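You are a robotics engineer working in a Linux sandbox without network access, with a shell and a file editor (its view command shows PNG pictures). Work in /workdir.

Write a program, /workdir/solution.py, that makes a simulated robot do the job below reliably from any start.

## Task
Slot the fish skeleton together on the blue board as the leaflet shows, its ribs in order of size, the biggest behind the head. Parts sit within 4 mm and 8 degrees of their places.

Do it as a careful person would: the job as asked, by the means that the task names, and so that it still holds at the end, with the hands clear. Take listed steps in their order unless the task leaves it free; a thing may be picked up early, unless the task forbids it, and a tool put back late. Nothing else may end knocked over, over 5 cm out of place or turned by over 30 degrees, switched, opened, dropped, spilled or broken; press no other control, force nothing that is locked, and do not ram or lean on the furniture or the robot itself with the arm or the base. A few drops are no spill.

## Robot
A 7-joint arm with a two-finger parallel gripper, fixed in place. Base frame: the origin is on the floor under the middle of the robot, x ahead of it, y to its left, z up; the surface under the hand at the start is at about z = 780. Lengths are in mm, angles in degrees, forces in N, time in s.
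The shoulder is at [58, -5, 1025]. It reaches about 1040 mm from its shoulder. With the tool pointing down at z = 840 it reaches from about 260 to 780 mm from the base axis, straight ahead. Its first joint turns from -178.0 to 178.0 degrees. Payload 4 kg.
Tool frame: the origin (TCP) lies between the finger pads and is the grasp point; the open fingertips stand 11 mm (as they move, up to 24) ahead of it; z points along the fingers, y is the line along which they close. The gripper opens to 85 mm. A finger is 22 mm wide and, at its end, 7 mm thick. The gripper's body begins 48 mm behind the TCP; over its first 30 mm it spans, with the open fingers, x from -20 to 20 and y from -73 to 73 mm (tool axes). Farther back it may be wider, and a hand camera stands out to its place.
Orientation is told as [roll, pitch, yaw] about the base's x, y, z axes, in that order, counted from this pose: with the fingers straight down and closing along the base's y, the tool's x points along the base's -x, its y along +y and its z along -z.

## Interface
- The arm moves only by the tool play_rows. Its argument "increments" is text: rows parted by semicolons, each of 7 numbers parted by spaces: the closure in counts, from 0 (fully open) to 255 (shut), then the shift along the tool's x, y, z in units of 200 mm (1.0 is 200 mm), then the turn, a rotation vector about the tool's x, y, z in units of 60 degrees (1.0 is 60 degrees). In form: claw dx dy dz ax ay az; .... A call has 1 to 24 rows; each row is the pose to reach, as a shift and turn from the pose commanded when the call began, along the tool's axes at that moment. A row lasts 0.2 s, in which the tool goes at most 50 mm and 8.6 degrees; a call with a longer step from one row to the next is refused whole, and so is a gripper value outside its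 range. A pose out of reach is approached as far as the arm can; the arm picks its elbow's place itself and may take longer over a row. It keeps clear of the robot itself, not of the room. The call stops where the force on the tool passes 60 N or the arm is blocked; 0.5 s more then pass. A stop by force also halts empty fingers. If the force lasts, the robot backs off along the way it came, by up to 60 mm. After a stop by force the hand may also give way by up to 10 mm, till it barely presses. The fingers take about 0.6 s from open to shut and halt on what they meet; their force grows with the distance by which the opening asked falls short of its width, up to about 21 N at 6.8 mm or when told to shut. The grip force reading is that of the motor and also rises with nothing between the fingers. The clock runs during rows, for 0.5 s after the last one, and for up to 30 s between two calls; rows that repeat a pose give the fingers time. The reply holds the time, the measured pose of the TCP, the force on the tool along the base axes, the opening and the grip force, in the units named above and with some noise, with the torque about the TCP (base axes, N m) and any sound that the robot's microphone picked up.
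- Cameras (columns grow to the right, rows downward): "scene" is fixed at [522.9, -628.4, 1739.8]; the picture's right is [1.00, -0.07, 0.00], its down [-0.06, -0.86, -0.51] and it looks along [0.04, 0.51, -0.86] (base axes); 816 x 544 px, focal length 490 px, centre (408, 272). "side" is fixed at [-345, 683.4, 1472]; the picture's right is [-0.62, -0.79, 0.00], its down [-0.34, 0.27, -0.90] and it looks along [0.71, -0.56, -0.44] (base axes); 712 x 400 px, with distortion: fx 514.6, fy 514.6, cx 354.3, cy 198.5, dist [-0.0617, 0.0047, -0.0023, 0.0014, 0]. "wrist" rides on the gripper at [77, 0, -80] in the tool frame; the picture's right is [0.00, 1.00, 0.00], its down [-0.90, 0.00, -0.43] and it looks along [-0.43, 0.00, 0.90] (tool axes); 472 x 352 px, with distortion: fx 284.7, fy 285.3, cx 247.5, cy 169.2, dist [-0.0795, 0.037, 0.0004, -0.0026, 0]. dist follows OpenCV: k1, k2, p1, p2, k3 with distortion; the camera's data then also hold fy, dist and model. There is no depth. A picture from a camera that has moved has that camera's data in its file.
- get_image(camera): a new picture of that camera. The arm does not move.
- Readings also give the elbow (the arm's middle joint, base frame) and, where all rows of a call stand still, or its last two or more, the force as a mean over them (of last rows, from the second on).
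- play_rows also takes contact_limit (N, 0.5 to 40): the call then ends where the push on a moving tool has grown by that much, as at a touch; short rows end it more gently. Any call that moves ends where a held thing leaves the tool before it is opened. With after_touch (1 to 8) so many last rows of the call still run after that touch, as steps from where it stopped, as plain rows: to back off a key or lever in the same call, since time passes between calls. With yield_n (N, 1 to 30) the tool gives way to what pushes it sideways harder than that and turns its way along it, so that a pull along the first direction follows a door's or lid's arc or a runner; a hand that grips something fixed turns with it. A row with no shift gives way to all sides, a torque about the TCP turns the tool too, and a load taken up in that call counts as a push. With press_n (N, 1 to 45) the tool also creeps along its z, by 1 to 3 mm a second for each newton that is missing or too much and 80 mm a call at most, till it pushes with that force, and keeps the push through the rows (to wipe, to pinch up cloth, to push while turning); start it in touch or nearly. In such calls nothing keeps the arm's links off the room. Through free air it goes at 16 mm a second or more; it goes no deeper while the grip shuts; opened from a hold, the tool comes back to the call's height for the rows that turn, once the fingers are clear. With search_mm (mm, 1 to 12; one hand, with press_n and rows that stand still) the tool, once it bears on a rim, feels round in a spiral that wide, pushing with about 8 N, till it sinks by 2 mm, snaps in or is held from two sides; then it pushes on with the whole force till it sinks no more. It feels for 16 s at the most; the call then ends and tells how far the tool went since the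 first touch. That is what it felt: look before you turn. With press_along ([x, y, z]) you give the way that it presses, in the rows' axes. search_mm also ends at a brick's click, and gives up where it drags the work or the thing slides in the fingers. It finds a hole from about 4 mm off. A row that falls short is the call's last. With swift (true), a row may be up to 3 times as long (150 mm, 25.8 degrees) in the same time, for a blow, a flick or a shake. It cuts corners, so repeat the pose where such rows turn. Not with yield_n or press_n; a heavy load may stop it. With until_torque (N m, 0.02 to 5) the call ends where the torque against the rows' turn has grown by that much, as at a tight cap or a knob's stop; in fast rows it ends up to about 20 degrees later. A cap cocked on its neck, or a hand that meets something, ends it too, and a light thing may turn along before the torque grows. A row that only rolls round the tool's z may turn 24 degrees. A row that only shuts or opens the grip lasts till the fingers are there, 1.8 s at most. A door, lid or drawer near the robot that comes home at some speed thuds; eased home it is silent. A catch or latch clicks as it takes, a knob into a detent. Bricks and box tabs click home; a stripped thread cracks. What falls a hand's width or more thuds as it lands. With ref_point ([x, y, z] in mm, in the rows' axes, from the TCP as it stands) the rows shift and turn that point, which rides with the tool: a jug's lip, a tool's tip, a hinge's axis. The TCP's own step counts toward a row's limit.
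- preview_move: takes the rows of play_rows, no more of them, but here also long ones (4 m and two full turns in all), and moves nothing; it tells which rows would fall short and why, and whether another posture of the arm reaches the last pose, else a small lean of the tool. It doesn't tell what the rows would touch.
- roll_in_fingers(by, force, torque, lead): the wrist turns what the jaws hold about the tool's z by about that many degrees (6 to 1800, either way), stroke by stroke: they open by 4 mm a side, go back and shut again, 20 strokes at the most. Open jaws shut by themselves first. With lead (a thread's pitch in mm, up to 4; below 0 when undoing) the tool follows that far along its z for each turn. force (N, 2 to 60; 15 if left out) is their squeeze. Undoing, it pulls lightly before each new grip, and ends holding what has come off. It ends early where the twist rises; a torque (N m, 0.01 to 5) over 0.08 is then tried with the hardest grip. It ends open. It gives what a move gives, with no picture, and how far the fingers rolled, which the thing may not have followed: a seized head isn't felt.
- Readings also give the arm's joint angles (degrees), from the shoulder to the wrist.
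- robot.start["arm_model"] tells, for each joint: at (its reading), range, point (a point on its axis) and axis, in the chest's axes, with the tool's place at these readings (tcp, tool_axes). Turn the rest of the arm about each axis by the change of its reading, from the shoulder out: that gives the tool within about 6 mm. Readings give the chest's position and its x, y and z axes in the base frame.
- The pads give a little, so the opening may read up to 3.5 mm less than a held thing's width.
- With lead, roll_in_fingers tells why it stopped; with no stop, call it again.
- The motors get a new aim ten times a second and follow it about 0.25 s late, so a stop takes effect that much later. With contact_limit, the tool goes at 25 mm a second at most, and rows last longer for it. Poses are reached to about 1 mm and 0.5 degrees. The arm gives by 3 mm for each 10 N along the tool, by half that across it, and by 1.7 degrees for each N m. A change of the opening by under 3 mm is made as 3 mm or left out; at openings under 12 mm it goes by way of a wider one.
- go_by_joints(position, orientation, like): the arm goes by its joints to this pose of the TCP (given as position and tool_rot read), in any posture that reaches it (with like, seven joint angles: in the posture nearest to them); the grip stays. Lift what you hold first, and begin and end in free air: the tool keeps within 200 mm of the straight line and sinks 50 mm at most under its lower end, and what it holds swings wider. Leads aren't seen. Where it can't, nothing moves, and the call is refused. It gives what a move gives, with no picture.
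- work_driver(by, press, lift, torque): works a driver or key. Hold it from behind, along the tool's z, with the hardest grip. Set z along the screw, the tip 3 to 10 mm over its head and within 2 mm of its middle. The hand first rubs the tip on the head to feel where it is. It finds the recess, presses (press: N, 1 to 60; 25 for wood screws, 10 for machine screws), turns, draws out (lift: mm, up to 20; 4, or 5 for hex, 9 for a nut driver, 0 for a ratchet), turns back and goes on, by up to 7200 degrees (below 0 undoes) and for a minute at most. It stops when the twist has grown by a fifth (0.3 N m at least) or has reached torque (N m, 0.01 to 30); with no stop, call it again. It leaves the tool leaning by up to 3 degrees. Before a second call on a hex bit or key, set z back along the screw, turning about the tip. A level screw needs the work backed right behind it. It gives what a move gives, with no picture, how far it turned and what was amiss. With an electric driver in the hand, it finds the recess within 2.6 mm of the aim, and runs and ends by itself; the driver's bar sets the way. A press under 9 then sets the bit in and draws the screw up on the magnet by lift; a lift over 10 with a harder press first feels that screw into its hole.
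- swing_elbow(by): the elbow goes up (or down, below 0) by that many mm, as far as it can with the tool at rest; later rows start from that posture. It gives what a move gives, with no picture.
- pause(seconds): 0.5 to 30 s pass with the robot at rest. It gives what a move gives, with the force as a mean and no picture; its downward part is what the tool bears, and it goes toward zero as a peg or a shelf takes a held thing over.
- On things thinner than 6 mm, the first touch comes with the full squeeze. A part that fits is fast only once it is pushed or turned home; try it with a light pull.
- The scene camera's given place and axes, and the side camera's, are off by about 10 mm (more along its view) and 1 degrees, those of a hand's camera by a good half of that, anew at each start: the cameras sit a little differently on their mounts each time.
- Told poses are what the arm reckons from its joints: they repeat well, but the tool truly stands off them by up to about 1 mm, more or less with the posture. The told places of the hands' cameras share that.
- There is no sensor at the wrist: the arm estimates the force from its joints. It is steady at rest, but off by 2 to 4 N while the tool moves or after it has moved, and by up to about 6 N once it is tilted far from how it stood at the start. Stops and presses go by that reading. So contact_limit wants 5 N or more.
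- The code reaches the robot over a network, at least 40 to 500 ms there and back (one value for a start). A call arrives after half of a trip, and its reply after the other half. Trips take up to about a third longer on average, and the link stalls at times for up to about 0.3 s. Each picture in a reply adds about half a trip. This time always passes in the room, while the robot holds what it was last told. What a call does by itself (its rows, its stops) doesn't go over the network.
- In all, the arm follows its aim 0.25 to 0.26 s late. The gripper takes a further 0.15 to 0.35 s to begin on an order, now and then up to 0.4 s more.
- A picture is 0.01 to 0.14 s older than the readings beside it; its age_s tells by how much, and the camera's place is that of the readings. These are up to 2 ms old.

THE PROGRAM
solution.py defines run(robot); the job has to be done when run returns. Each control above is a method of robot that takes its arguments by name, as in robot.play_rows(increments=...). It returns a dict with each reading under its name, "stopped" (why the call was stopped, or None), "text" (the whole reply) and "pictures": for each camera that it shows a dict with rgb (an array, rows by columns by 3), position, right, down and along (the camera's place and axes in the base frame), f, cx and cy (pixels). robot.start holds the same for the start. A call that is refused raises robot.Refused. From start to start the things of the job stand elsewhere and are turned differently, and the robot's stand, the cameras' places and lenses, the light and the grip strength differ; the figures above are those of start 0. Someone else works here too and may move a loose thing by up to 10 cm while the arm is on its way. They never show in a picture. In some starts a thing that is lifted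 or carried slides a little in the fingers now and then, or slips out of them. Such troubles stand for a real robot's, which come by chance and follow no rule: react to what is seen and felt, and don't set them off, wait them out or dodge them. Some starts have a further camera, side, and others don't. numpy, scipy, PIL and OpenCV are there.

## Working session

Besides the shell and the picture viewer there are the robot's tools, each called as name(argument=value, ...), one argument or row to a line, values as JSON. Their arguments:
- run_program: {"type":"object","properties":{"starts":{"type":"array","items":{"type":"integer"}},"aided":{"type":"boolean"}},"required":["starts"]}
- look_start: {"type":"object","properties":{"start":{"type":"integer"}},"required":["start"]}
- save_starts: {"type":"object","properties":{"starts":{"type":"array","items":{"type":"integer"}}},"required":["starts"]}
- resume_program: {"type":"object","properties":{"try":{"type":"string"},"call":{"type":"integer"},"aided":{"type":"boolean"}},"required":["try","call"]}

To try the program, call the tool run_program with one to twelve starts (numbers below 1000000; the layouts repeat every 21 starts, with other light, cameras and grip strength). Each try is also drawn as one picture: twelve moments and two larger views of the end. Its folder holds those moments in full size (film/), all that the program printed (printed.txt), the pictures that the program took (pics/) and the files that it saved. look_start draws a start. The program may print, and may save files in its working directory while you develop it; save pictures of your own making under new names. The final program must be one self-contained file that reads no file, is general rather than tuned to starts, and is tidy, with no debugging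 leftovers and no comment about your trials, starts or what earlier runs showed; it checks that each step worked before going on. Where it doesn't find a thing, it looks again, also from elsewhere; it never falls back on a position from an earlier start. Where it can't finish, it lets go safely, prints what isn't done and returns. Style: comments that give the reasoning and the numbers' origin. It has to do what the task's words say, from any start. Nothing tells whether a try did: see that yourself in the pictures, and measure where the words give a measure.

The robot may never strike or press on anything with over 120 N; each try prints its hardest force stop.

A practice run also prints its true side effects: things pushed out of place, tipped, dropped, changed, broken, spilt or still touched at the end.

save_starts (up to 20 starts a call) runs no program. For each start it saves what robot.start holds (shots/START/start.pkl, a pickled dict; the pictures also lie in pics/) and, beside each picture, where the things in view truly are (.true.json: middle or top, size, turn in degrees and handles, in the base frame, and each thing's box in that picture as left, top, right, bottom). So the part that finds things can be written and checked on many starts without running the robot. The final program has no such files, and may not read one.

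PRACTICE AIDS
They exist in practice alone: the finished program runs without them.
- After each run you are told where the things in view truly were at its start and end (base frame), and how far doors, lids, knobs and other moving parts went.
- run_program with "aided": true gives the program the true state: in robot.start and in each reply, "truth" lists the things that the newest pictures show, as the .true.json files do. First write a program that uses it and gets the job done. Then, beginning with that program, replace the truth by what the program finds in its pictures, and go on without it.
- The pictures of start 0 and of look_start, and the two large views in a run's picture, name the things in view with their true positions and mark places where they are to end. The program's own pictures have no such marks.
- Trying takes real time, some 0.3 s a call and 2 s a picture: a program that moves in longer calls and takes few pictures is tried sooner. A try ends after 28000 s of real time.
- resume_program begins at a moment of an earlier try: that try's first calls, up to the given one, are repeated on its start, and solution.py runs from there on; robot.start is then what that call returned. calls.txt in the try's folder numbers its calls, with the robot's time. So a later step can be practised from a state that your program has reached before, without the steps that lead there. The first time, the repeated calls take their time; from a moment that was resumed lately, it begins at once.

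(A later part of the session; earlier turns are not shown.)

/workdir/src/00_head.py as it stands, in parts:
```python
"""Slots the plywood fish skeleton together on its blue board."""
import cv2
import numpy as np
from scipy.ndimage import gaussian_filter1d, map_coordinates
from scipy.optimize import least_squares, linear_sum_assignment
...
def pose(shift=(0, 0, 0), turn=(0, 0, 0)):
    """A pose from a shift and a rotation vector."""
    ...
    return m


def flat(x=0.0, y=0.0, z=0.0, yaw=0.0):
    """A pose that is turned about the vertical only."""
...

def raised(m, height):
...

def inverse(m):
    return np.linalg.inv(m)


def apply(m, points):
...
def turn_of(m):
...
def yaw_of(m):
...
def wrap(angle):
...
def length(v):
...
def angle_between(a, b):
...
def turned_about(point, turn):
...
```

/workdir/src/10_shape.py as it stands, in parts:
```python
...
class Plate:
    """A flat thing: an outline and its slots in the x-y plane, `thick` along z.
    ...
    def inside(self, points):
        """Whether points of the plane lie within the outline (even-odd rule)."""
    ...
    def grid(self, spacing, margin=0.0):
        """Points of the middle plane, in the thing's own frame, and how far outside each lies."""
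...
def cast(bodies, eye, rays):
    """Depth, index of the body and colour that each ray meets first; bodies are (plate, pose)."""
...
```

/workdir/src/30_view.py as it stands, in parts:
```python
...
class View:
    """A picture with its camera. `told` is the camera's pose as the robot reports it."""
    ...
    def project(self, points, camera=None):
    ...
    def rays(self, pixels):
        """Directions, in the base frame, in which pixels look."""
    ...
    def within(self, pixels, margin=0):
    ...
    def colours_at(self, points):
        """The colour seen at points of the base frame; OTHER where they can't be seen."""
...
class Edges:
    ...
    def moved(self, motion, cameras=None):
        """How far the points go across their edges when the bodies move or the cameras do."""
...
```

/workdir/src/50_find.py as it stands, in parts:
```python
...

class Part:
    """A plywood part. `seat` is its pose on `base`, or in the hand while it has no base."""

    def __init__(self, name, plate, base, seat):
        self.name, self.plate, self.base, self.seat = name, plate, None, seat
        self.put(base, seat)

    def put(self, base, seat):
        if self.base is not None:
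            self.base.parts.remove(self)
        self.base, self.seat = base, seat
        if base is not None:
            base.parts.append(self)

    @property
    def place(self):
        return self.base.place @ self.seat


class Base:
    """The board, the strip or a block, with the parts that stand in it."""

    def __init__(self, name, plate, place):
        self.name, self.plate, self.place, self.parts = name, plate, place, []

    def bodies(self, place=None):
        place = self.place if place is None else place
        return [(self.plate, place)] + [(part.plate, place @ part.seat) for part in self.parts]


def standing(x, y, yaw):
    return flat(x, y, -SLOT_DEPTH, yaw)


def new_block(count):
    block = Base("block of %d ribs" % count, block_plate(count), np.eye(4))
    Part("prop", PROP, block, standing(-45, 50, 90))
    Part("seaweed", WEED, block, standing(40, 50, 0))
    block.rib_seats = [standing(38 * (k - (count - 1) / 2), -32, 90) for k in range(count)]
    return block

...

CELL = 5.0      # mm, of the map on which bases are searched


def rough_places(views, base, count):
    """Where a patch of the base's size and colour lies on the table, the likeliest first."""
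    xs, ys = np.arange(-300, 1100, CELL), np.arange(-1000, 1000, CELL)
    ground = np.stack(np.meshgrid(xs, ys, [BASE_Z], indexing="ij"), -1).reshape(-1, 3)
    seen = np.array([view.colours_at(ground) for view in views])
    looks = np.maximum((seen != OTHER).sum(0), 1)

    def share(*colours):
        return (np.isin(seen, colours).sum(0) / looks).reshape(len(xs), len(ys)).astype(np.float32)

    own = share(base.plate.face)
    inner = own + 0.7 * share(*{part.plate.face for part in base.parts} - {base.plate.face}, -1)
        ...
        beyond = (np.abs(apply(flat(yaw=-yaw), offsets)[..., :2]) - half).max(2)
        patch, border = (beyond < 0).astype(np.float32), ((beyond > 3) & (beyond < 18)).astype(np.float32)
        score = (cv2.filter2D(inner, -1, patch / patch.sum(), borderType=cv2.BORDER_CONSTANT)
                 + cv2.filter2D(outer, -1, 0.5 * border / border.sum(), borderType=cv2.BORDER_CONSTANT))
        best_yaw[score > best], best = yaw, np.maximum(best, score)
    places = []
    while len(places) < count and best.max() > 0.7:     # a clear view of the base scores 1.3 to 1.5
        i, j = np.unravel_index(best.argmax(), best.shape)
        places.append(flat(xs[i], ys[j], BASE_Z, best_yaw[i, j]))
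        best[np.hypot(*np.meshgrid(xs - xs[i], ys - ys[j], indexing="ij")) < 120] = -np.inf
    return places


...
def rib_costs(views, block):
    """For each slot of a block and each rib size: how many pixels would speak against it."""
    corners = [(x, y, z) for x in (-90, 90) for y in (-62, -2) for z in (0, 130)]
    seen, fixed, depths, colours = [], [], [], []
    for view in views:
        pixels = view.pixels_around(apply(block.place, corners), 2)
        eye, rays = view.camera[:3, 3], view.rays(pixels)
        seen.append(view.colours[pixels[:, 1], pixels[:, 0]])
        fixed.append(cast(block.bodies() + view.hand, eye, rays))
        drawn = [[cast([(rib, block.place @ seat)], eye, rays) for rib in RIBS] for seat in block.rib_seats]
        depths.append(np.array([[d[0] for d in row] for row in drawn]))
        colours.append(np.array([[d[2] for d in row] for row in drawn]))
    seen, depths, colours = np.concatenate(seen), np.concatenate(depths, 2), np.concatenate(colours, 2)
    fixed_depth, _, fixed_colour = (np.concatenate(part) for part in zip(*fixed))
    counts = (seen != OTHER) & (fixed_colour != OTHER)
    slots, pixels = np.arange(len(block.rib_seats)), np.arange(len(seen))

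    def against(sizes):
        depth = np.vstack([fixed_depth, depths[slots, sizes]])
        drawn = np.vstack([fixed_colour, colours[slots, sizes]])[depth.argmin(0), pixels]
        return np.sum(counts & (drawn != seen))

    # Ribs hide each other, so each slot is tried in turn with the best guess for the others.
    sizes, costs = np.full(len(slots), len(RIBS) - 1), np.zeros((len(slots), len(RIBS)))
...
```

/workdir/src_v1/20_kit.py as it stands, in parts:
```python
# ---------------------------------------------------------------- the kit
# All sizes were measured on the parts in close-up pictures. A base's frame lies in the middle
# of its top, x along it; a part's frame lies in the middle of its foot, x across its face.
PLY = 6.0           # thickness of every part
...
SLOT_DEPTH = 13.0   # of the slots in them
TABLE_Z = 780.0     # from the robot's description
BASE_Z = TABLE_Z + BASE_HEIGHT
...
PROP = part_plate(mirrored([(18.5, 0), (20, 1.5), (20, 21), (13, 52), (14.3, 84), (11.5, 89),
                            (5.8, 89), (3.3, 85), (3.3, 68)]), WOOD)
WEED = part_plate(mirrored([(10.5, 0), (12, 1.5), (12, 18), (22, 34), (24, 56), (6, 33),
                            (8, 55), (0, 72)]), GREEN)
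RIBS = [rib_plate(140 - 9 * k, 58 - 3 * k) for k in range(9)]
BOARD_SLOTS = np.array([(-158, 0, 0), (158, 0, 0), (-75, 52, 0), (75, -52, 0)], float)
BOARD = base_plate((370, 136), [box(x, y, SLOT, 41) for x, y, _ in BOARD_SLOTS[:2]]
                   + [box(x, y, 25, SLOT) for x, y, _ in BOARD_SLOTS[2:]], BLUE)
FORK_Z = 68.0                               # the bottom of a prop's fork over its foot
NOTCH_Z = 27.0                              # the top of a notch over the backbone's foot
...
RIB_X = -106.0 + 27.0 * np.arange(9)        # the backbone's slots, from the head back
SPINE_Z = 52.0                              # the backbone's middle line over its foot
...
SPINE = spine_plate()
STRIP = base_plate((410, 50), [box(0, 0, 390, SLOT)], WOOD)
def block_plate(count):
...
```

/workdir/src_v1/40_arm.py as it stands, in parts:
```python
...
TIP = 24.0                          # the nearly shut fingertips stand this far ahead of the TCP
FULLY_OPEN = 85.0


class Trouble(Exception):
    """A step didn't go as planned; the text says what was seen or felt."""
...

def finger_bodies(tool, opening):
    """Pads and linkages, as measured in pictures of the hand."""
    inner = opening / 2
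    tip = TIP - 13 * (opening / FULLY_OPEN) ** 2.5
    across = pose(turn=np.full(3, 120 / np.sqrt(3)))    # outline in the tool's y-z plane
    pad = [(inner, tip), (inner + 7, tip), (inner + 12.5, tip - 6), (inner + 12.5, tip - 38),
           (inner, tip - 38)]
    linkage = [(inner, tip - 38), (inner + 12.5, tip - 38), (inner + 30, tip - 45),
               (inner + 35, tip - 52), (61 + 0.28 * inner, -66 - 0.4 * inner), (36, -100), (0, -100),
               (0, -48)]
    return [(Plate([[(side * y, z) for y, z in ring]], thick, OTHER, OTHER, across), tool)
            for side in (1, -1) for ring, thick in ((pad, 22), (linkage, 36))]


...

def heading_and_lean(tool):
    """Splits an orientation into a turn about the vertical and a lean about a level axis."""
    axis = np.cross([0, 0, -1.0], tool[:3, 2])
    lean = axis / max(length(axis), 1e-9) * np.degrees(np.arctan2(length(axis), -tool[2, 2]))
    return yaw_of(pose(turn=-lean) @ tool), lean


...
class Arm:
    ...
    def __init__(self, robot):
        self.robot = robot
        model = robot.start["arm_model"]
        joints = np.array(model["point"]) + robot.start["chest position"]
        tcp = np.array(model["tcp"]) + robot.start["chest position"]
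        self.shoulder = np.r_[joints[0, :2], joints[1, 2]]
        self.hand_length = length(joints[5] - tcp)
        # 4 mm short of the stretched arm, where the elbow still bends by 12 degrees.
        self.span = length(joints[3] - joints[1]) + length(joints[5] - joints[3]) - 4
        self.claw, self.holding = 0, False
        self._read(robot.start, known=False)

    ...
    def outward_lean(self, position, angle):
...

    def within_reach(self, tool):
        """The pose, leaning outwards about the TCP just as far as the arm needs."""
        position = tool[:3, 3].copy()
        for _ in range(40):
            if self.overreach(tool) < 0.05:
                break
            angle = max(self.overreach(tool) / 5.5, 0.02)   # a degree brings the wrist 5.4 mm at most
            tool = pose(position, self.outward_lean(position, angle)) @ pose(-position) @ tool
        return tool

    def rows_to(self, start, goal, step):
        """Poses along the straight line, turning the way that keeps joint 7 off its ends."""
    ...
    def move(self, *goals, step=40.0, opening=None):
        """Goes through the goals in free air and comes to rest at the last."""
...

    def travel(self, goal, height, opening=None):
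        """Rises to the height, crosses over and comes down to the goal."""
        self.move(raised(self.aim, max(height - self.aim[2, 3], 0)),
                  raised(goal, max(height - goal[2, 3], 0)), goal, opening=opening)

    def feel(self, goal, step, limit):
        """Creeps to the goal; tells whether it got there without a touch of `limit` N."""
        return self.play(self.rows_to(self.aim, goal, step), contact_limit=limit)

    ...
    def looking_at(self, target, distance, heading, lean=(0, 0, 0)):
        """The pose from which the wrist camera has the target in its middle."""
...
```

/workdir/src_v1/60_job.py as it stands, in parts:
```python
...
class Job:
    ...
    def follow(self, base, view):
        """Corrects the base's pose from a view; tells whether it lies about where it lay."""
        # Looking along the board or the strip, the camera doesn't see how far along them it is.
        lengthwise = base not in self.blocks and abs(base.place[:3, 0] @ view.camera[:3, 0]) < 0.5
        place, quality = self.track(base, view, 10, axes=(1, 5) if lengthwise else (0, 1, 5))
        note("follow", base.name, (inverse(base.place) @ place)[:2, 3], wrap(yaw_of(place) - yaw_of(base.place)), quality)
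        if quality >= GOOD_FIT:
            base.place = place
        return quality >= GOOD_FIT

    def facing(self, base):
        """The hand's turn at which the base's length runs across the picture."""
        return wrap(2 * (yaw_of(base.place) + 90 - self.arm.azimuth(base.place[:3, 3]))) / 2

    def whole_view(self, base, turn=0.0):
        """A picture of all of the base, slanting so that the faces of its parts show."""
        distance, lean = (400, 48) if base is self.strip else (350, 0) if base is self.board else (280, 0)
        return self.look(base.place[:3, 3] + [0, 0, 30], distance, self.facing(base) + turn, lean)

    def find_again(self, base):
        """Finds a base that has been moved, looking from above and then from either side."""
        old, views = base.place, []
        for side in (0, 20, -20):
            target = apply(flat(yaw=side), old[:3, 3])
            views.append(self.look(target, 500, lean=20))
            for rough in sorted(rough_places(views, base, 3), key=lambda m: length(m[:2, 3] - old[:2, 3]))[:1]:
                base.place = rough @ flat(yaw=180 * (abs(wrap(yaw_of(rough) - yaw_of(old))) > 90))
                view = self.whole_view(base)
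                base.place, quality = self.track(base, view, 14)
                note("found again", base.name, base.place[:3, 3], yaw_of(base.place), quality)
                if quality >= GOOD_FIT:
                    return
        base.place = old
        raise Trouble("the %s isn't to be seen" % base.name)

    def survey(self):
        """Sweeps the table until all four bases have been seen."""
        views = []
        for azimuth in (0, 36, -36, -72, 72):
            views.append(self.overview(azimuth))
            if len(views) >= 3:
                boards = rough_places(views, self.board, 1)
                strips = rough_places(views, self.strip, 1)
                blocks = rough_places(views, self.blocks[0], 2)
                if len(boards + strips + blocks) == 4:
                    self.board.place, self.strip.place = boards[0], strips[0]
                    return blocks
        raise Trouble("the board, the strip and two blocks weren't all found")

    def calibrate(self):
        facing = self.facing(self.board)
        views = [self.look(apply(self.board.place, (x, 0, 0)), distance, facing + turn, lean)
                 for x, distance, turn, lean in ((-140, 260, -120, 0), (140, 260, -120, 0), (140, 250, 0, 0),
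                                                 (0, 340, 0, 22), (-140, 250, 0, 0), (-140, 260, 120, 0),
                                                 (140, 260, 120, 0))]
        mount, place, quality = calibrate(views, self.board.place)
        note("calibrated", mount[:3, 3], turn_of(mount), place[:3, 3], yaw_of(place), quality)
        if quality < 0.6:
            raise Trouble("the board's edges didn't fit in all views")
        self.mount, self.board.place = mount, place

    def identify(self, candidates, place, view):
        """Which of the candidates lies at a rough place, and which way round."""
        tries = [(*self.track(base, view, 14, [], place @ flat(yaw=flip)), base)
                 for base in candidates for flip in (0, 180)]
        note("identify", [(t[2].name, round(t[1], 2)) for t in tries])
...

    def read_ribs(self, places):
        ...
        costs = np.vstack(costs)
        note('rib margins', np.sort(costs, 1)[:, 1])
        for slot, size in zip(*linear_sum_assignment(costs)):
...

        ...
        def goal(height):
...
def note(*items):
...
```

```bash
cd /workdir; python3 - <<'E'
def sub(f,a,b,n=1):
    s=open(f).read(); assert a in s,(f,a); open(f,'w').write(s.replace(a,b,n))
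sub('src/00_head.py','import cv2\n','from functools import lru_cache\n\nimport cv2\n')
sub('src/00_head.py','import gaussian_filter1d, map_coordinates','import gaussian_filter1d, label, map_coordinates')
s=open('src/40_arm.py').read()
a=s.index('def finger_bodies'); b=s.index('def heading_and_lean')
s=s[:a]+'''def tip_at(opening):
    """How far the fingertips stand ahead of the TCP; they come forward as they shut."""
    return TIP - 13 * (opening / FULLY_OPEN) ** 2.5


@lru_cache(maxsize=None)
def hand_plates(opening):
    """Pads, linkages, gripper base with its cable box, camera and wrist module, from pictures."""
    inner, tip = opening / 2, tip_at(opening)
    across = pose(turn=np.full(3, 120 / np.sqrt(3)))    # outlines in the tool's y-z plane
    pad = [(inner, tip), (inner + 7, tip), (inner + 12.5, tip - 6), (inner + 12.5, tip - 38),
           (inner, tip - 38)]
    linkage = [(inner, tip - 38), (inner + 12.5, tip - 38), (inner + 30, tip - 45),
               (inner + 35, tip - 52), (61 + 0.28 * inner, -66 - 0.4 * inner), (36, -100), (0, -100),
               (0, -48)]
    blocks = ((box(-8, -191, 92, 216), 76), (box(68, -100, 60, 36), 30), (box(40, -150, 80, 36), 100))
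    return ([Plate([[(side * y, z) for y, z in ring]], thick, OTHER, OTHER, across)
             for ring, thick in ((pad, 2 * PAD), (linkage, 36)) for side in (1, -1)]
            + [Plate([ring], thick, OTHER, OTHER, pose(turn=(90, 0, 0))) for ring, thick in blocks])


def hand_bodies(tool, opening):
    return [(plate, tool) for plate in hand_plates(round(2 * opening) / 2)]


'''+s[b:]
s=s.replace('FULLY_OPEN = 85.0\n','PAD = 11.0                          # half the width of a finger\nFULLY_OPEN = 85.0\n')
s=s.replace('''        # 4 mm short of the stretched arm, where the elbow still bends by 12 degrees.
        self.span = length(joints[3] - joints[1]) + length(joints[5] - joints[3]) - 4
''','''        self.upper, self.fore = length(joints[3] - joints[1]), length(joints[5] - joints[3])
        # 4 mm short of the stretched arm, where the elbow still bends by 12 degrees.
        self.span = self.upper + self.fore - 4
''')
s=s.replace('''    def within_reach(self, tool):
        """The pose, leaning outwards about the TCP just as far as the arm needs."""
        position = tool[:3, 3].copy()
''','''    def strain(self, tool):
        """How far joint 7 is from its middle at a pose; infinite where the arm can't take it.

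        The elbow is taken to be on top. The limits lie about 10 degrees inside the joints' ranges.
        """
        line = apply(tool, (0, 0, -self.hand_length)) - self.shoulder
        reach = length(line)
        if not 0.39 * self.span < reach < self.span + 0.1:      # the elbow bends by 135 degrees at most
            return np.inf
        left = np.array([-line[1], line[0], 0]) / length(line[:2])
        bend = np.arccos((self.fore ** 2 + reach ** 2 - self.upper ** 2) / (2 * self.fore * reach))
        forearm = line * np.cos(bend) + np.cross(left, line) * np.sin(bend)
        hinge = np.cross(forearm, tool[:3, 2])
        fifth, sixth = angle_between(hinge, left), angle_between(forearm, tool[:3, 2])
        seventh = angle_between(hinge, -tool[:3, 1])
        # Under 15 degrees in joint 6 the wrist is nearly straight and its other joints race.
        return seventh if fifth < 150 and 15 < sixth < 108 and seventh < 163 else np.inf

    def within_reach(self, tool):
        """The pose, leaning outwards about the TCP just as far as the arm needs."""
        position = tool[:3, 3].copy()
''')
s=s.replace('tool = pose(position, self.outward_lean(position, angle)) @ pose(-position) @ tool','tool = turned_about(position, self.outward_lean(position, angle)) @ tool')
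a=s.index('    def travel'); b=s.index('    def feel')
s=s[:a]+s[b:]
open('src/40_arm.py','w').write(s)
sub('src/00_head.py','''def inverse(m):''','''def not_below(m, height):
    return raised(m, max(height - m[2, 3], 0))


def inverse(m):''')

s=open('src/50_find.py').read()
a=s.index('class Part'); b=s.index('CELL = 5.0')
s=s[:a]+'''class Part:
    """A plywood part. `seat` is its pose on `base`.

    Without a base it is in the hand, and `seat` is its pose there, or it is lost, and `seat` is
    where it was last known to be.
    """

    def __init__(self, name, plate, base, seat):
        self.name, self.plate, self.base, self.seat = name, plate, None, seat
        self.put(base, seat)

    def put(self, base, seat):
        if self.base is not None:
            self.base.parts.remove(self)
        self.base, self.seat = base, seat
        if base is not None:
            base.parts.append(self)

    @property
    def place(self):
        return self.seat if self.base is None else self.base.place @ self.seat

    @property
    def middle(self):
        return apply(self.place, self.plate.middle)


class Base:
    """The board, the strip, a block or the table, with the parts that stand in it or lie on it."""

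    def __init__(self, name, plate, slots=()):
        self.name, self.plate, self.slots = name, plate, slots
        self.place, self.parts = np.eye(4), []

    def bodies(self, place=None):
        place = self.place if place is None else place
        return [(self.plate, place)] + [(part.plate, place @ part.seat) for part in self.parts]


def standing(x, y, yaw):
    return flat(x, y, -SLOT_DEPTH, yaw)


def new_block(count):
    """A block with its prop and seaweed. Its slots are those of the ribs, then the prop's."""
    slots = [standing(38 * (k - (count - 1) / 2), -32, 90) for k in range(count)] + [standing(-45, 50, 90)]
    block = Base("block of %d ribs" % count, block_plate(count), slots)
    Part("prop", PROP, block, slots[-1])
    Part("seaweed", WEED, block, standing(40, 50, 0))
    return block


def new_strip():
    strip = Base("strip", STRIP, [standing(x, 0, 0) for x in range(-160, 161, 80)])
    Part("backbone", SPINE, strip, standing(0, 0, 0))
    return strip


'''+s[b:]
s=s.replace('''CELL = 5.0      # mm, of the map on which bases are searched


def rough_places(views, base, count):
    """Where a patch of the base's size and colour lies on the table, the likeliest first."""
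    xs, ys = np.arange(-300, 1100, CELL), np.arange(-1000, 1000, CELL)
    ground = np.stack(np.meshgrid(xs, ys, [BASE_Z], indexing="ij"), -1).reshape(-1, 3)
    seen = np.array([view.colours_at(ground) for view in views])
    looks = np.maximum((seen != OTHER).sum(0), 1)

    def share(*colours):
        return (np.isin(seen, colours).sum(0) / looks).reshape(len(xs), len(ys)).astype(np.float32)

''','''CELL = 5.0      # mm, of the map on which the table and the bases are searched
MAP_X, MAP_Y = np.arange(-300, 1100, CELL), np.arange(-1000, 1000, CELL)


def colour_map(views, height):
    """A function that gives, for each cell at that height, the share of views with some colours."""
    ground = np.stack(np.meshgrid(MAP_X, MAP_Y, [height], indexing="ij"), -1).reshape(-1, 3)
    seen = np.array([view.colours_at(ground) for view in views]).reshape(-1, len(MAP_X), len(MAP_Y))
    looks = np.maximum((seen != OTHER).sum(0), 1)
    return lambda *colours: (np.isin(seen, colours).sum(0) / looks).astype(np.float32)


def table_plate(views):
    """As much of the table as the views show: the hull of the largest grey patch."""
    grey = (colour_map(views, TABLE_Z)(TABLE) > 0.6).astype(np.uint8)
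    patches = cv2.findContours(cv2.morphologyEx(grey, cv2.MORPH_OPEN, np.ones((7, 7))),
                               cv2.RETR_EXTERNAL, cv2.CHAIN_APPROX_SIMPLE)[0]
    j, i = cv2.convexHull(max(patches, key=cv2.contourArea))[:, 0].T
    return Plate([np.c_[MAP_X[i], MAP_Y[j]]], 2, TABLE, TABLE, flat(z=TABLE_Z - 1))


def rough_places(views, base, count):
    """Where a patch of the base's size and colour lies on the table, the likeliest first."""
    share = colour_map(views, BASE_Z)
''')
s=s.replace('''flat(xs[i], ys[j], BASE_Z, best_yaw[i, j])''','flat(MAP_X[i], MAP_Y[j], BASE_Z, best_yaw[i, j])').replace('np.meshgrid(xs - xs[i], ys - ys[j], indexing="ij")','np.meshgrid(MAP_X - MAP_X[i], MAP_Y - MAP_Y[j], indexing="ij")')
s=s.replace('for seat in block.rib_seats]','for seat in block.slots[:-1]]').replace('np.arange(len(block.rib_seats))','np.arange(len(block.slots) - 1)')
s+='''
class Clues:
    """What a view tells about a part of some colour whose place isn't known.

    A pixel counts 1 where it shows that colour and no known body accounts for it, and -1 where
    it shows another colour. Every second pixel is enough.
    """

    def __init__(self, view, bodies, colour):
        self.view = view
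        seen = view.colours[::2, ::2]
        pixels = 2 * np.indices(seen.shape).reshape(2, -1).T[:, ::-1]
        self.depth, which, drawn = (each.reshape(seen.shape) for each in cast(
            bodies + view.hand, view.camera[:3, 3], view.rays(pixels)))

        def near(mask):
            return cv2.dilate(mask.astype(np.uint8), np.ones((3, 3))) > 0

        # Bare wood may be the part's rim, and the colour of a known part may hide it.
        value = np.select([(seen == OTHER) | near(drawn == OTHER), (seen == colour) & ~near(drawn == colour),
                           (seen == WOOD) & ~near(drawn == WOOD), seen == colour], [0, 1, 0.5, 0.2], -1)
        on_base = np.isin(which, [k for k, (plate, _) in enumerate(bodies) if plate.thick > PLY])
        on_wood = on_base & (seen == WOOD) & (drawn == WOOD)
        if colour == WOOD and on_wood.any():
            # A prop on a block shows only by being paler: by 0.05 in this measure.
            red = cv2.GaussianBlur(view.tint[..., 0] - 0.7 * view.tint[..., 1], (0, 0), 1.5)[::2, ::2]
            value[on_wood] = np.clip((np.median(red[on_wood]) - red[on_wood]) / 0.025 - 1, -1, 1)
        self.sharp, self.soft = (cv2.GaussianBlur(value, (0, 0), px) for px in (0.7, 2.5))

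    def at(self, points, soft=False):
        """The clues at points of the base frame; 0 where they are out of sight."""
        camera = self.view.camera
        pixels = self.view.project(points)
        seen = self.view.within(pixels, 1)
        column, row = np.moveaxis(np.round(pixels * seen[..., None] / 2).astype(int), -1, 0)
        seen &= (points - camera[:3, 3]) @ camera[:3, 2] < self.depth[row, column] + 3
        return (self.soft if soft else self.sharp)[row, column] * seen


def likely_spots(clues, aim, table):
    """The middles of the lumps of space over the table on which the views agree, largest first."""
    space = np.moveaxis(np.mgrid[-300:301:6, -300:301:6, 3:180:6], 0, -1) + [aim[0], aim[1], TABLE_Z]
    over_table = table.inside(space[:, :, 0].reshape(-1, 3)).reshape(space.shape[:2] + (1,))
    votes = np.array([each.at(space) for each in clues])
    lumps, _ = label((votes.sum(0) > 1.4) & (votes.min(0) > -0.5) & over_table, np.ones((3, 3, 3)))
    sizes = np.bincount(lumps.ravel())[1:]
    return [space[lumps == k + 1].mean(0) for k in np.argsort(-sizes)[:3] if sizes[k] >= 10]


def likely_places(clues, plate, spot, guess):
    """Poses near a spot in which the plate covers the clues and nothing around it does.

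    Many random turns are tried, and the best of them are improved by ever smaller random steps.
    """
    spacing = np.sqrt(np.prod((plate.high - plate.low)[:2]) / 200)
    points, outside = plate.grid(spacing, 2 * spacing)
    inner, ring = outside == 0, (outside > 0.25 * spacing) & (outside < 1.3 * spacing)
    points, inner = points[inner | ring] - plate.middle, inner[inner | ring]

    def scores(turns, middles, soft):
        at = points @ turns.transpose(0, 2, 1) + middles[:, None]
        total = -np.maximum(TABLE_Z - at[:, inner, 2].min(1), 0) / 10
        for each in clues:
            way = middles - each.view.camera[:3, 3]
            facing = np.abs((way * turns[:, :, 1]).sum(1)) / length(way)
            value = each.at(at, soft)
            total += (0.3 + 0.7 * facing) * (value[:, inner].mean(1) + 0.4)
            total -= facing * (0.4 + 0.7 * np.maximum(value[:, ~inner], 0).mean(1))
        return total

    random = np.random.default_rng(0)
    turns = Rotation.from_quat(random.normal(size=(1500, 4))).as_matrix()
    best = np.argsort(-scores(turns, np.tile(spot, (len(turns), 1)), True))[:24]
    turns = np.vstack([turns[best], [guess[:3, :3]]])
    middles = np.vstack([np.tile(spot, (len(best), 1)), apply(guess, plate.middle)])
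    each = np.arange(len(turns))
    for size in np.geomspace(1, 0.06, 16):
        steps = random.normal(size=(len(turns), 18, 6)) * size * [6, 6, 6, 0.2, 0.2, 0.2]
        steps[:, :2] = 0
        steps[:, 1, 4] = np.pi      # end for end, which a rib's outline hardly shows
        new_turns = np.repeat(turns, 18, 0) @ Rotation.from_rotvec(steps[..., 3:].reshape(-1, 3)).as_matrix()
        new_middles = (middles[:, None] + steps[..., :3]).reshape(-1, 3)
        score = scores(new_turns, new_middles, size > 0.45)
        best = 18 * each + score.reshape(-1, 18).argmax(1)
        turns, middles = new_turns[best], new_middles[best]
    places = []
    for k in np.argsort(-score[best]):
        place = pose(middles[k] - turns[k] @ plate.middle, Rotation.from_matrix(turns[k]).as_rotvec(degrees=True))
        if len(places) < 4 and all(max(offset(plate, place, other)) > 6 for other in places):
            places.append(place)
    return places


def offset(plate, place, other):
    """By how many mm and degrees two poses of a part differ; but for the backbone, both faces are alike."""
    flips = (0,) if plate is SPINE else (0, 180)
    return (length(apply(place, plate.middle) - apply(other, plate.middle)),
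            min(length(turn_of(inverse(place) @ other @ flat(yaw=flip))) for flip in flips))

'''
open('src/50_find.py','w').write(s)
E
cat > src/55_scene.py <<'E'

# ---------------------------------------------------------------- what is where

GOOD_FIT = 0.5      # true poses fit with 0.63 and more, false ones with 0.36 and less


class Scene:
    """Knows where the bases and the parts are, and looks with the wrist camera to keep it so."""

    def __init__(self, robot, arm):
        self.robot, self.arm = robot, arm
        self.mount, self.held = np.eye(4), None
        self.board, self.table = Base("board", BOARD), Base("table", None)
        self.strip, self.blocks = new_strip(), [new_block(5), new_block(4)]
        self.bases = [self.board, self.strip, *self.blocks]
        self.parts = [part for base in self.bases for part in base.parts]

    @property
    def lost(self):
        return [part for part in self.parts if part.base is None and part is not self.held]

    def standing_parts(self, but=None):
        return [part for part in self.parts if part.base is not None and part is not but]

    def bodies(self, but=()):
        return [(thing.plate, thing.place) for thing in self.bases + self.standing_parts() if thing not in but]

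    def final_seats(self, part):
        """Where the leaflet puts the part on the board, and how deep it slides in there."""
        spine = flat(z=FORK_Z - SLOT_DEPTH - NOTCH_Z)
        if part.plate is SPINE:
            return [spine], PROP.high[1] - FORK_Z + 24      # its belly hangs 24 mm under the notches' tops
        if part.plate in RIBS:
            half = part.plate.high[1] / 2
            seats, depth = [spine @ flat(RIB_X[RIBS.index(part.plate)], 0, SPINE_Z - half, 90)], half + BAR
        else:
            slots, yaw = (BOARD_SLOTS[:2], 90) if part.plate is PROP else (BOARD_SLOTS[2:], 0)
            seats, depth = [standing(x, y, yaw) for x, y, _ in slots], SLOT_DEPTH
        return [seat @ flat(yaw=flip) for seat in seats for flip in (0, 180)], depth

    def is_placed(self, part):
        return part.base is self.board and any(np.allclose(part.seat, seat) for seat in self.final_seats(part)[0])

    # Moving over the things and taking pictures

    def top(self):
        """The height of the highest part; before they are known, that of the tallest rib in its block."""
        return max([BASE_Z - SLOT_DEPTH + RIBS[0].high[1]]
                   + [apply(part.place, part.plate.border)[:, 2].max() for part in self.standing_parts()])

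    def lowest(self, tools):
        """The lowest height that the hand, or what it holds, has in any of the poses."""
        points = [plate.border for plate, _ in hand_bodies(None, 0)]
        if self.held is not None:
            points.append(apply(self.held.seat, self.held.plate.border))
        return min(apply(tool, np.vstack(points))[:, 2].min() for tool in tools)

    def go(self, goal, opening=None, stay_up=False):
        """Rises till all is 20 mm below, crosses over and comes down to the goal."""
        arm = self.arm
        height = floor = self.top() + 20
        for _ in range(3):
            ends = [not_below(end, height) for end in (arm.aim, goal)]
            height += max(floor - self.lowest([arm.within_reach(ends[0])] + arm.rows_to(*ends, 80)), 0)
        ends = [not_below(end, height) for end in (arm.aim, goal)]
        arm.move(*ends, *([] if stay_up else [goal]), opening=opening)

    def snap(self):
        view = View(self.robot.get_image(camera="wrist")["pictures"]["wrist"], self.mount)
        view.hand = hand_bodies(self.arm.tool, self.arm.width)[:4]
        if self.held is not None:
            view.hand.append((self.held.plate, self.arm.tool @ self.held.seat))
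        return view

    def viewpoint(self, target, distance, turn=0.0, lean=0.0, slant=0.0):
        """A pose over all things that looks at the target.

        The hand is turned from the arm's direction, leans along that, and slants the camera's way.
        """
        arm = self.arm
        heading = arm.azimuth(target) + turn
        leaning = arm.outward_lean(target, lean) + apply(flat(yaw=heading), (0, slant, 0))
        for further in range(0, 500, 10):
            tool = arm.looking_at(target, distance + further, heading, leaning)
            if self.lowest([tool]) > self.top() - 8 + 16 * (self.top() > 930):
                break
        return tool

    def look(self, *where, **how):
        self.go(self.viewpoint(*where, **how))
        return self.snap()

    def look_around(self, target, distance):
        """Pictures of the target from both sides, from behind, from above and from the front."""
        views = []
        for turn, lean, slant in ((-100, 0, 20), (0, 0, 0), (0, 25, 0), (0, 58, 0), (100, 0, 20)):
            for share in (1, 0):
                tool = self.viewpoint(target, distance, turn, lean * (1 + share) / 2, slant * share)
                if np.isfinite(self.arm.strain(tool)):
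                    self.go(tool)
                    views.append(self.snap())
                    break
        return views

    def facing(self, base):
        """The hand's turn at which the base's length runs across the picture."""
        return wrap(2 * (yaw_of(base.place) + 90 - self.arm.azimuth(base.place[:3, 3]))) / 2

    def whole_view(self, base, turn=0.0):
        """A picture of all of the base, slanting so that the faces of its parts show."""
        distance, lean = (400, 48) if base is self.strip else (350, 0) if base is self.board else (280, 0)
        return self.look(base.place[:3, 3] + [0, 0, 30], distance, self.facing(base) + turn, lean)

    # The bases

    def track(self, base, view, doubt, place, others, axes=(0, 1, 5)):
        """The base's pose in a view, given one that is good to `doubt` mm, and how well it fits."""
        bodies = base.bodies(place)
        if base is self.board:
            # Its props and seaweeds lean in their slots and would only mislead from close by.
            others = others + [body for body in bodies if body[0] in (PROP, WEED)]
            bodies = [body for body in bodies if body[0] not in (PROP, WEED)]
        reach = 1.5 + doubt * view.focal[0] / max(view.camera[2, 3] - BASE_Z, 100)
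        doubts = [doubt if axis < 3 else np.degrees(doubt / base.plate.high[0]) / 2 for axis in axes]
        motion, quality = fit([view], bodies, others, place, axes, doubts, reach)
        return motion @ place, quality

    def follow(self, base, view, doubt=10):
        """Corrects the base's pose from a view; tells whether it lies about where it lay."""
        # Looking along the board or the strip, the camera doesn't see how far along them it is.
        lengthwise = base not in self.blocks and abs(base.place[:3, 0] @ view.camera[:3, 0]) < 0.5
        place, quality = self.track(base, view, doubt, base.place, self.bodies([base, *base.parts]),
                                    (1, 5) if lengthwise else (0, 1, 5))
        note("follow", base.name, (inverse(base.place) @ place)[:2, 3], wrap(yaw_of(place) - yaw_of(base.place)), quality)
        if quality >= GOOD_FIT:
            base.place = place
        return quality >= GOOD_FIT

    def find_again(self, base):
        """Looks at the base, and for it from further up and from either side if it has been moved."""
        old, parts, views = base.place, base.parts, []
        for side in (None, 0, 20, -20):
            if side is not None:
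                views.append(self.look(apply(flat(yaw=side), old[:3, 3]), 500, lean=20))
                rough = min(rough_places(views, base, 3), key=lambda m: length(m[:2, 3] - old[:2, 3]), default=old)
                if length(rough[:2, 3] - old[:2, 3]) > 180:
                    continue
                base.place = rough @ flat(yaw=180 * (abs(wrap(yaw_of(rough) - yaw_of(old))) > 90))
            view = self.whole_view(base)
            # Its parts may have fallen out, so its own edges are tried as well.
            for base.parts in (parts, []):
                if self.follow(base, view, 14):
                    base.parts = parts
                    return view
            base.place, base.parts = old, parts
        raise Trouble("the %s isn't to be seen" % base.name)

    def survey(self):
        """Sweeps the table until all four bases have been seen; returns the blocks' rough places."""
        views = []
        for azimuth in (0, 36, -36, -72, 72):
            views.append(self.look(apply(flat(*self.arm.shoulder[:2], yaw=azimuth), (580, 0, BASE_Z)), 500, lean=20))
            if len(views) >= 3:
                boards = rough_places(views, self.board, 1)
                strips = rough_places(views, self.strip, 1)
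                blocks = rough_places(views, self.blocks[0], 2)
                if len(boards + strips + blocks) == 4:
                    self.board.place, self.strip.place = boards[0], strips[0]
                    self.table.plate = table_plate(views)
                    return blocks
        raise Trouble("the board, the strip and two blocks weren't all found")

    def calibrate(self):
        facing = self.facing(self.board)
        views = [self.look(apply(self.board.place, (x, 0, 0)), distance, facing + turn, lean)
                 for x, distance, turn, lean in ((-140, 260, -120, 0), (140, 260, -120, 0), (140, 250, 0, 0),
                                                 (0, 340, 0, 22), (-140, 250, 0, 0), (-140, 260, 120, 0),
                                                 (140, 260, 120, 0))]
        mount, place, quality = calibrate(views, self.board.place)
        note("calibrated", mount[:3, 3], turn_of(mount), place[:3, 3], yaw_of(place), quality)
        if quality < 0.6:
            raise Trouble("the board's edges didn't fit in all views")
        self.mount, self.board.place = mount, place

    def identify(self, candidates, place, view):
        """Which of the candidates lies at a rough place, and which way round."""
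        tries = [(*self.track(base, view, 14, place @ flat(yaw=flip), []), base)
                 for base in candidates for flip in (0, 180)]
        note("identify", [(t[2].name, round(t[1], 2)) for t in tries])
        place, quality, base = max(tries, key=lambda t: t[1])
        if quality < 0.55:      # the wrong block, or the wrong way round, fits with up to 0.53
            raise Trouble("the %s didn't fit where it was seen" % base.name)
        base.place = place
        return base

    def read_ribs(self, places):
        """Tells the blocks apart and finds which rib stands in which slot."""
        left, costs, seats = list(self.blocks), [], []
        for place in places:
            view = self.look(place[:3, 3] + [0, 0, 30], 300, lean=12)
            block = self.identify(left, place, view)
            left.remove(block)
            row = apply(block.place, (0, -32, 50))
            views = [view] + [self.look(row, 270, self.facing(block) + turn) for turn in (-45, 45)]
            place, quality = self.track(block, views[-1], 2, block.place, [])
            note("block again", quality)
            if quality < 0.4:
                raise Trouble("the %s was moved while its ribs were measured" % block.name)
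            block.place = place
            costs.append(rib_costs(views, block))
            seats += [(block, seat) for seat in block.slots[:-1]]
        costs = np.vstack(costs)
        note('rib margins', np.sort(costs, 1)[:, 1])
        for size, slot in zip(*linear_sum_assignment(costs.T)):
            self.parts.append(Part("rib %d" % (size + 1), RIBS[size], *seats[slot]))

    def explore(self):
        """Finds everything, and puts the parts into the leaflet's order."""
        places = self.survey()
        self.calibrate()
        self.identify([self.strip], self.strip.place, self.whole_view(self.strip))
        self.read_ribs(places)
        # The board is the same both ways round; take the way in which the backbone lies ready.
        if abs(wrap(yaw_of(self.board.place) - yaw_of(self.strip.place))) > 90:
            self.board.place = self.board.place @ flat(yaw=180)
        self.parts.sort(key=lambda part: ([PROP, WEED, SPINE, *RIBS].index(part.plate),
                                          apply(inverse(self.board.place), part.middle)[0]))

    # The parts

    def refine(self, part, place, views, reach, doubt=(3, 3, 3, 4, 4, 4)):
        """The part's pose near the given one as the views' edges have it, and how well it fits."""
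        motion, quality = fit(views, [(part.plate, place)], self.bodies([part]), place @ pose(part.plate.middle),
                              (0, 2, 1, 3, 4, 5), doubt, reach)
        return motion @ place, quality

    def is_seen(self, part, views):
        """Whether the views show the part where it is thought to be."""
        place, quality = self.refine(part, part.place, views, 2, (1.5, 1, 1, 2, 2, 1.5))
        away, turned = offset(part.plate, place, part.place)
        note("seen", part.name, away, turned, quality)
        return quality >= GOOD_FIT and away < 2.5 and turned < 4

    def inspect(self, base, parts):
        """Looks at the base from several sides till the parts are seen in it; any that isn't is lost."""
        # From the tail's side first, where the newest rib stands in front.
        side = np.sign(wrap(yaw_of(base.place) - self.arm.azimuth(base.place[:3, 3]) - self.facing(base)))
        parts, views = list(parts), []
        for turn in (0,) if base is self.strip and self.strip.parts[0].plate is SPINE else (45, -45, 80):
            view = self.whole_view(base, side * turn)
            views = views + [view] if self.follow(base, view) else [self.find_again(base)]
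            parts = [part for part in parts if not self.is_seen(part, views)]
            if not parts:
                break
        for part in parts:
            part.put(None, part.place)

    def review(self):
        """Makes sure of everything again, after something has gone wrong."""
        for part in list(self.table.parts):
            part.put(None, part.place)
        for base in self.bases:
            if base.parts:
                self.inspect(base, base.parts)
            else:
                self.find_again(base)
        self.seek()

    def settle(self, part, place):
        """Notes a part that has been found: in its seat if it is well within the job's 4 mm and 8 degrees."""
        for seat in self.final_seats(part)[0]:
            away, turned = offset(part.plate, place, self.board.place @ seat)
            if away < 3.2 and turned < 6.5:
                return part.put(self.board, seat)
        part.put(self.table, place)

    def seek(self):
        """Looks for the lost parts: where they were last, then all over the table."""
        aims = [(part.middle, 320) for part in self.lost]
        wide = [(apply(flat(*self.arm.shoulder[:2], yaw=azimuth), (580, 0, TABLE_Z)), 480) for azimuth in range(-70, 71, 35)]
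        aims += sorted(wide, key=lambda aim: length(aim[0] - aims[0][0])) if aims else []
        tried = []
        while self.lost and aims and len(tried) < 12:
            aim, distance = aims.pop(0)
            if all(length(aim - old) > 25 for old in tried):
                tried.append(aim)
                aims[:0] = [(spot, 320) for spot in self.pick_out(self.look_around(aim, distance), aim, distance < 400)]

    def pick_out(self, views, aim, close):
        """Settles the lost parts that the views show well; returns spots that need a closer look."""
        spots = []
        for colour in {part.plate.face for part in self.lost} if len(views) > 1 else ():
            clues = [Clues(view, self.bodies(), colour) for view in views]
            for spot in likely_spots(clues, aim, self.table.plate):
                alike = [part for part in self.lost if part.plate.face == colour]
                if alike and close and length(spot[:2] - aim[:2]) < 130:
                    tries = [(*self.refine(part, place, views, 3), part) for part in alike
                             for place in likely_places(clues, part.plate, spot, part.place)]
                    place, quality, part = max(tries, key=lambda t: t[1])
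                    note("FOUND" if quality >= GOOD_FIT else "not found", part.name, spot, apply(place, part.plate.middle), place[:3, 2], place[:3, 1], [t[1] for t in tries])
                    if quality >= GOOD_FIT:
                        self.settle(part, place)
                        return self.pick_out(views, aim, close)
                if alike:
                    spots.append(spot)
        return spots

E
sed -i 's/^SPINE_Z = 52.0 .*/&\nBAR = 14.0                                  # half the height of its bar/' src/20_kit.py
```

```text
(no output)
```

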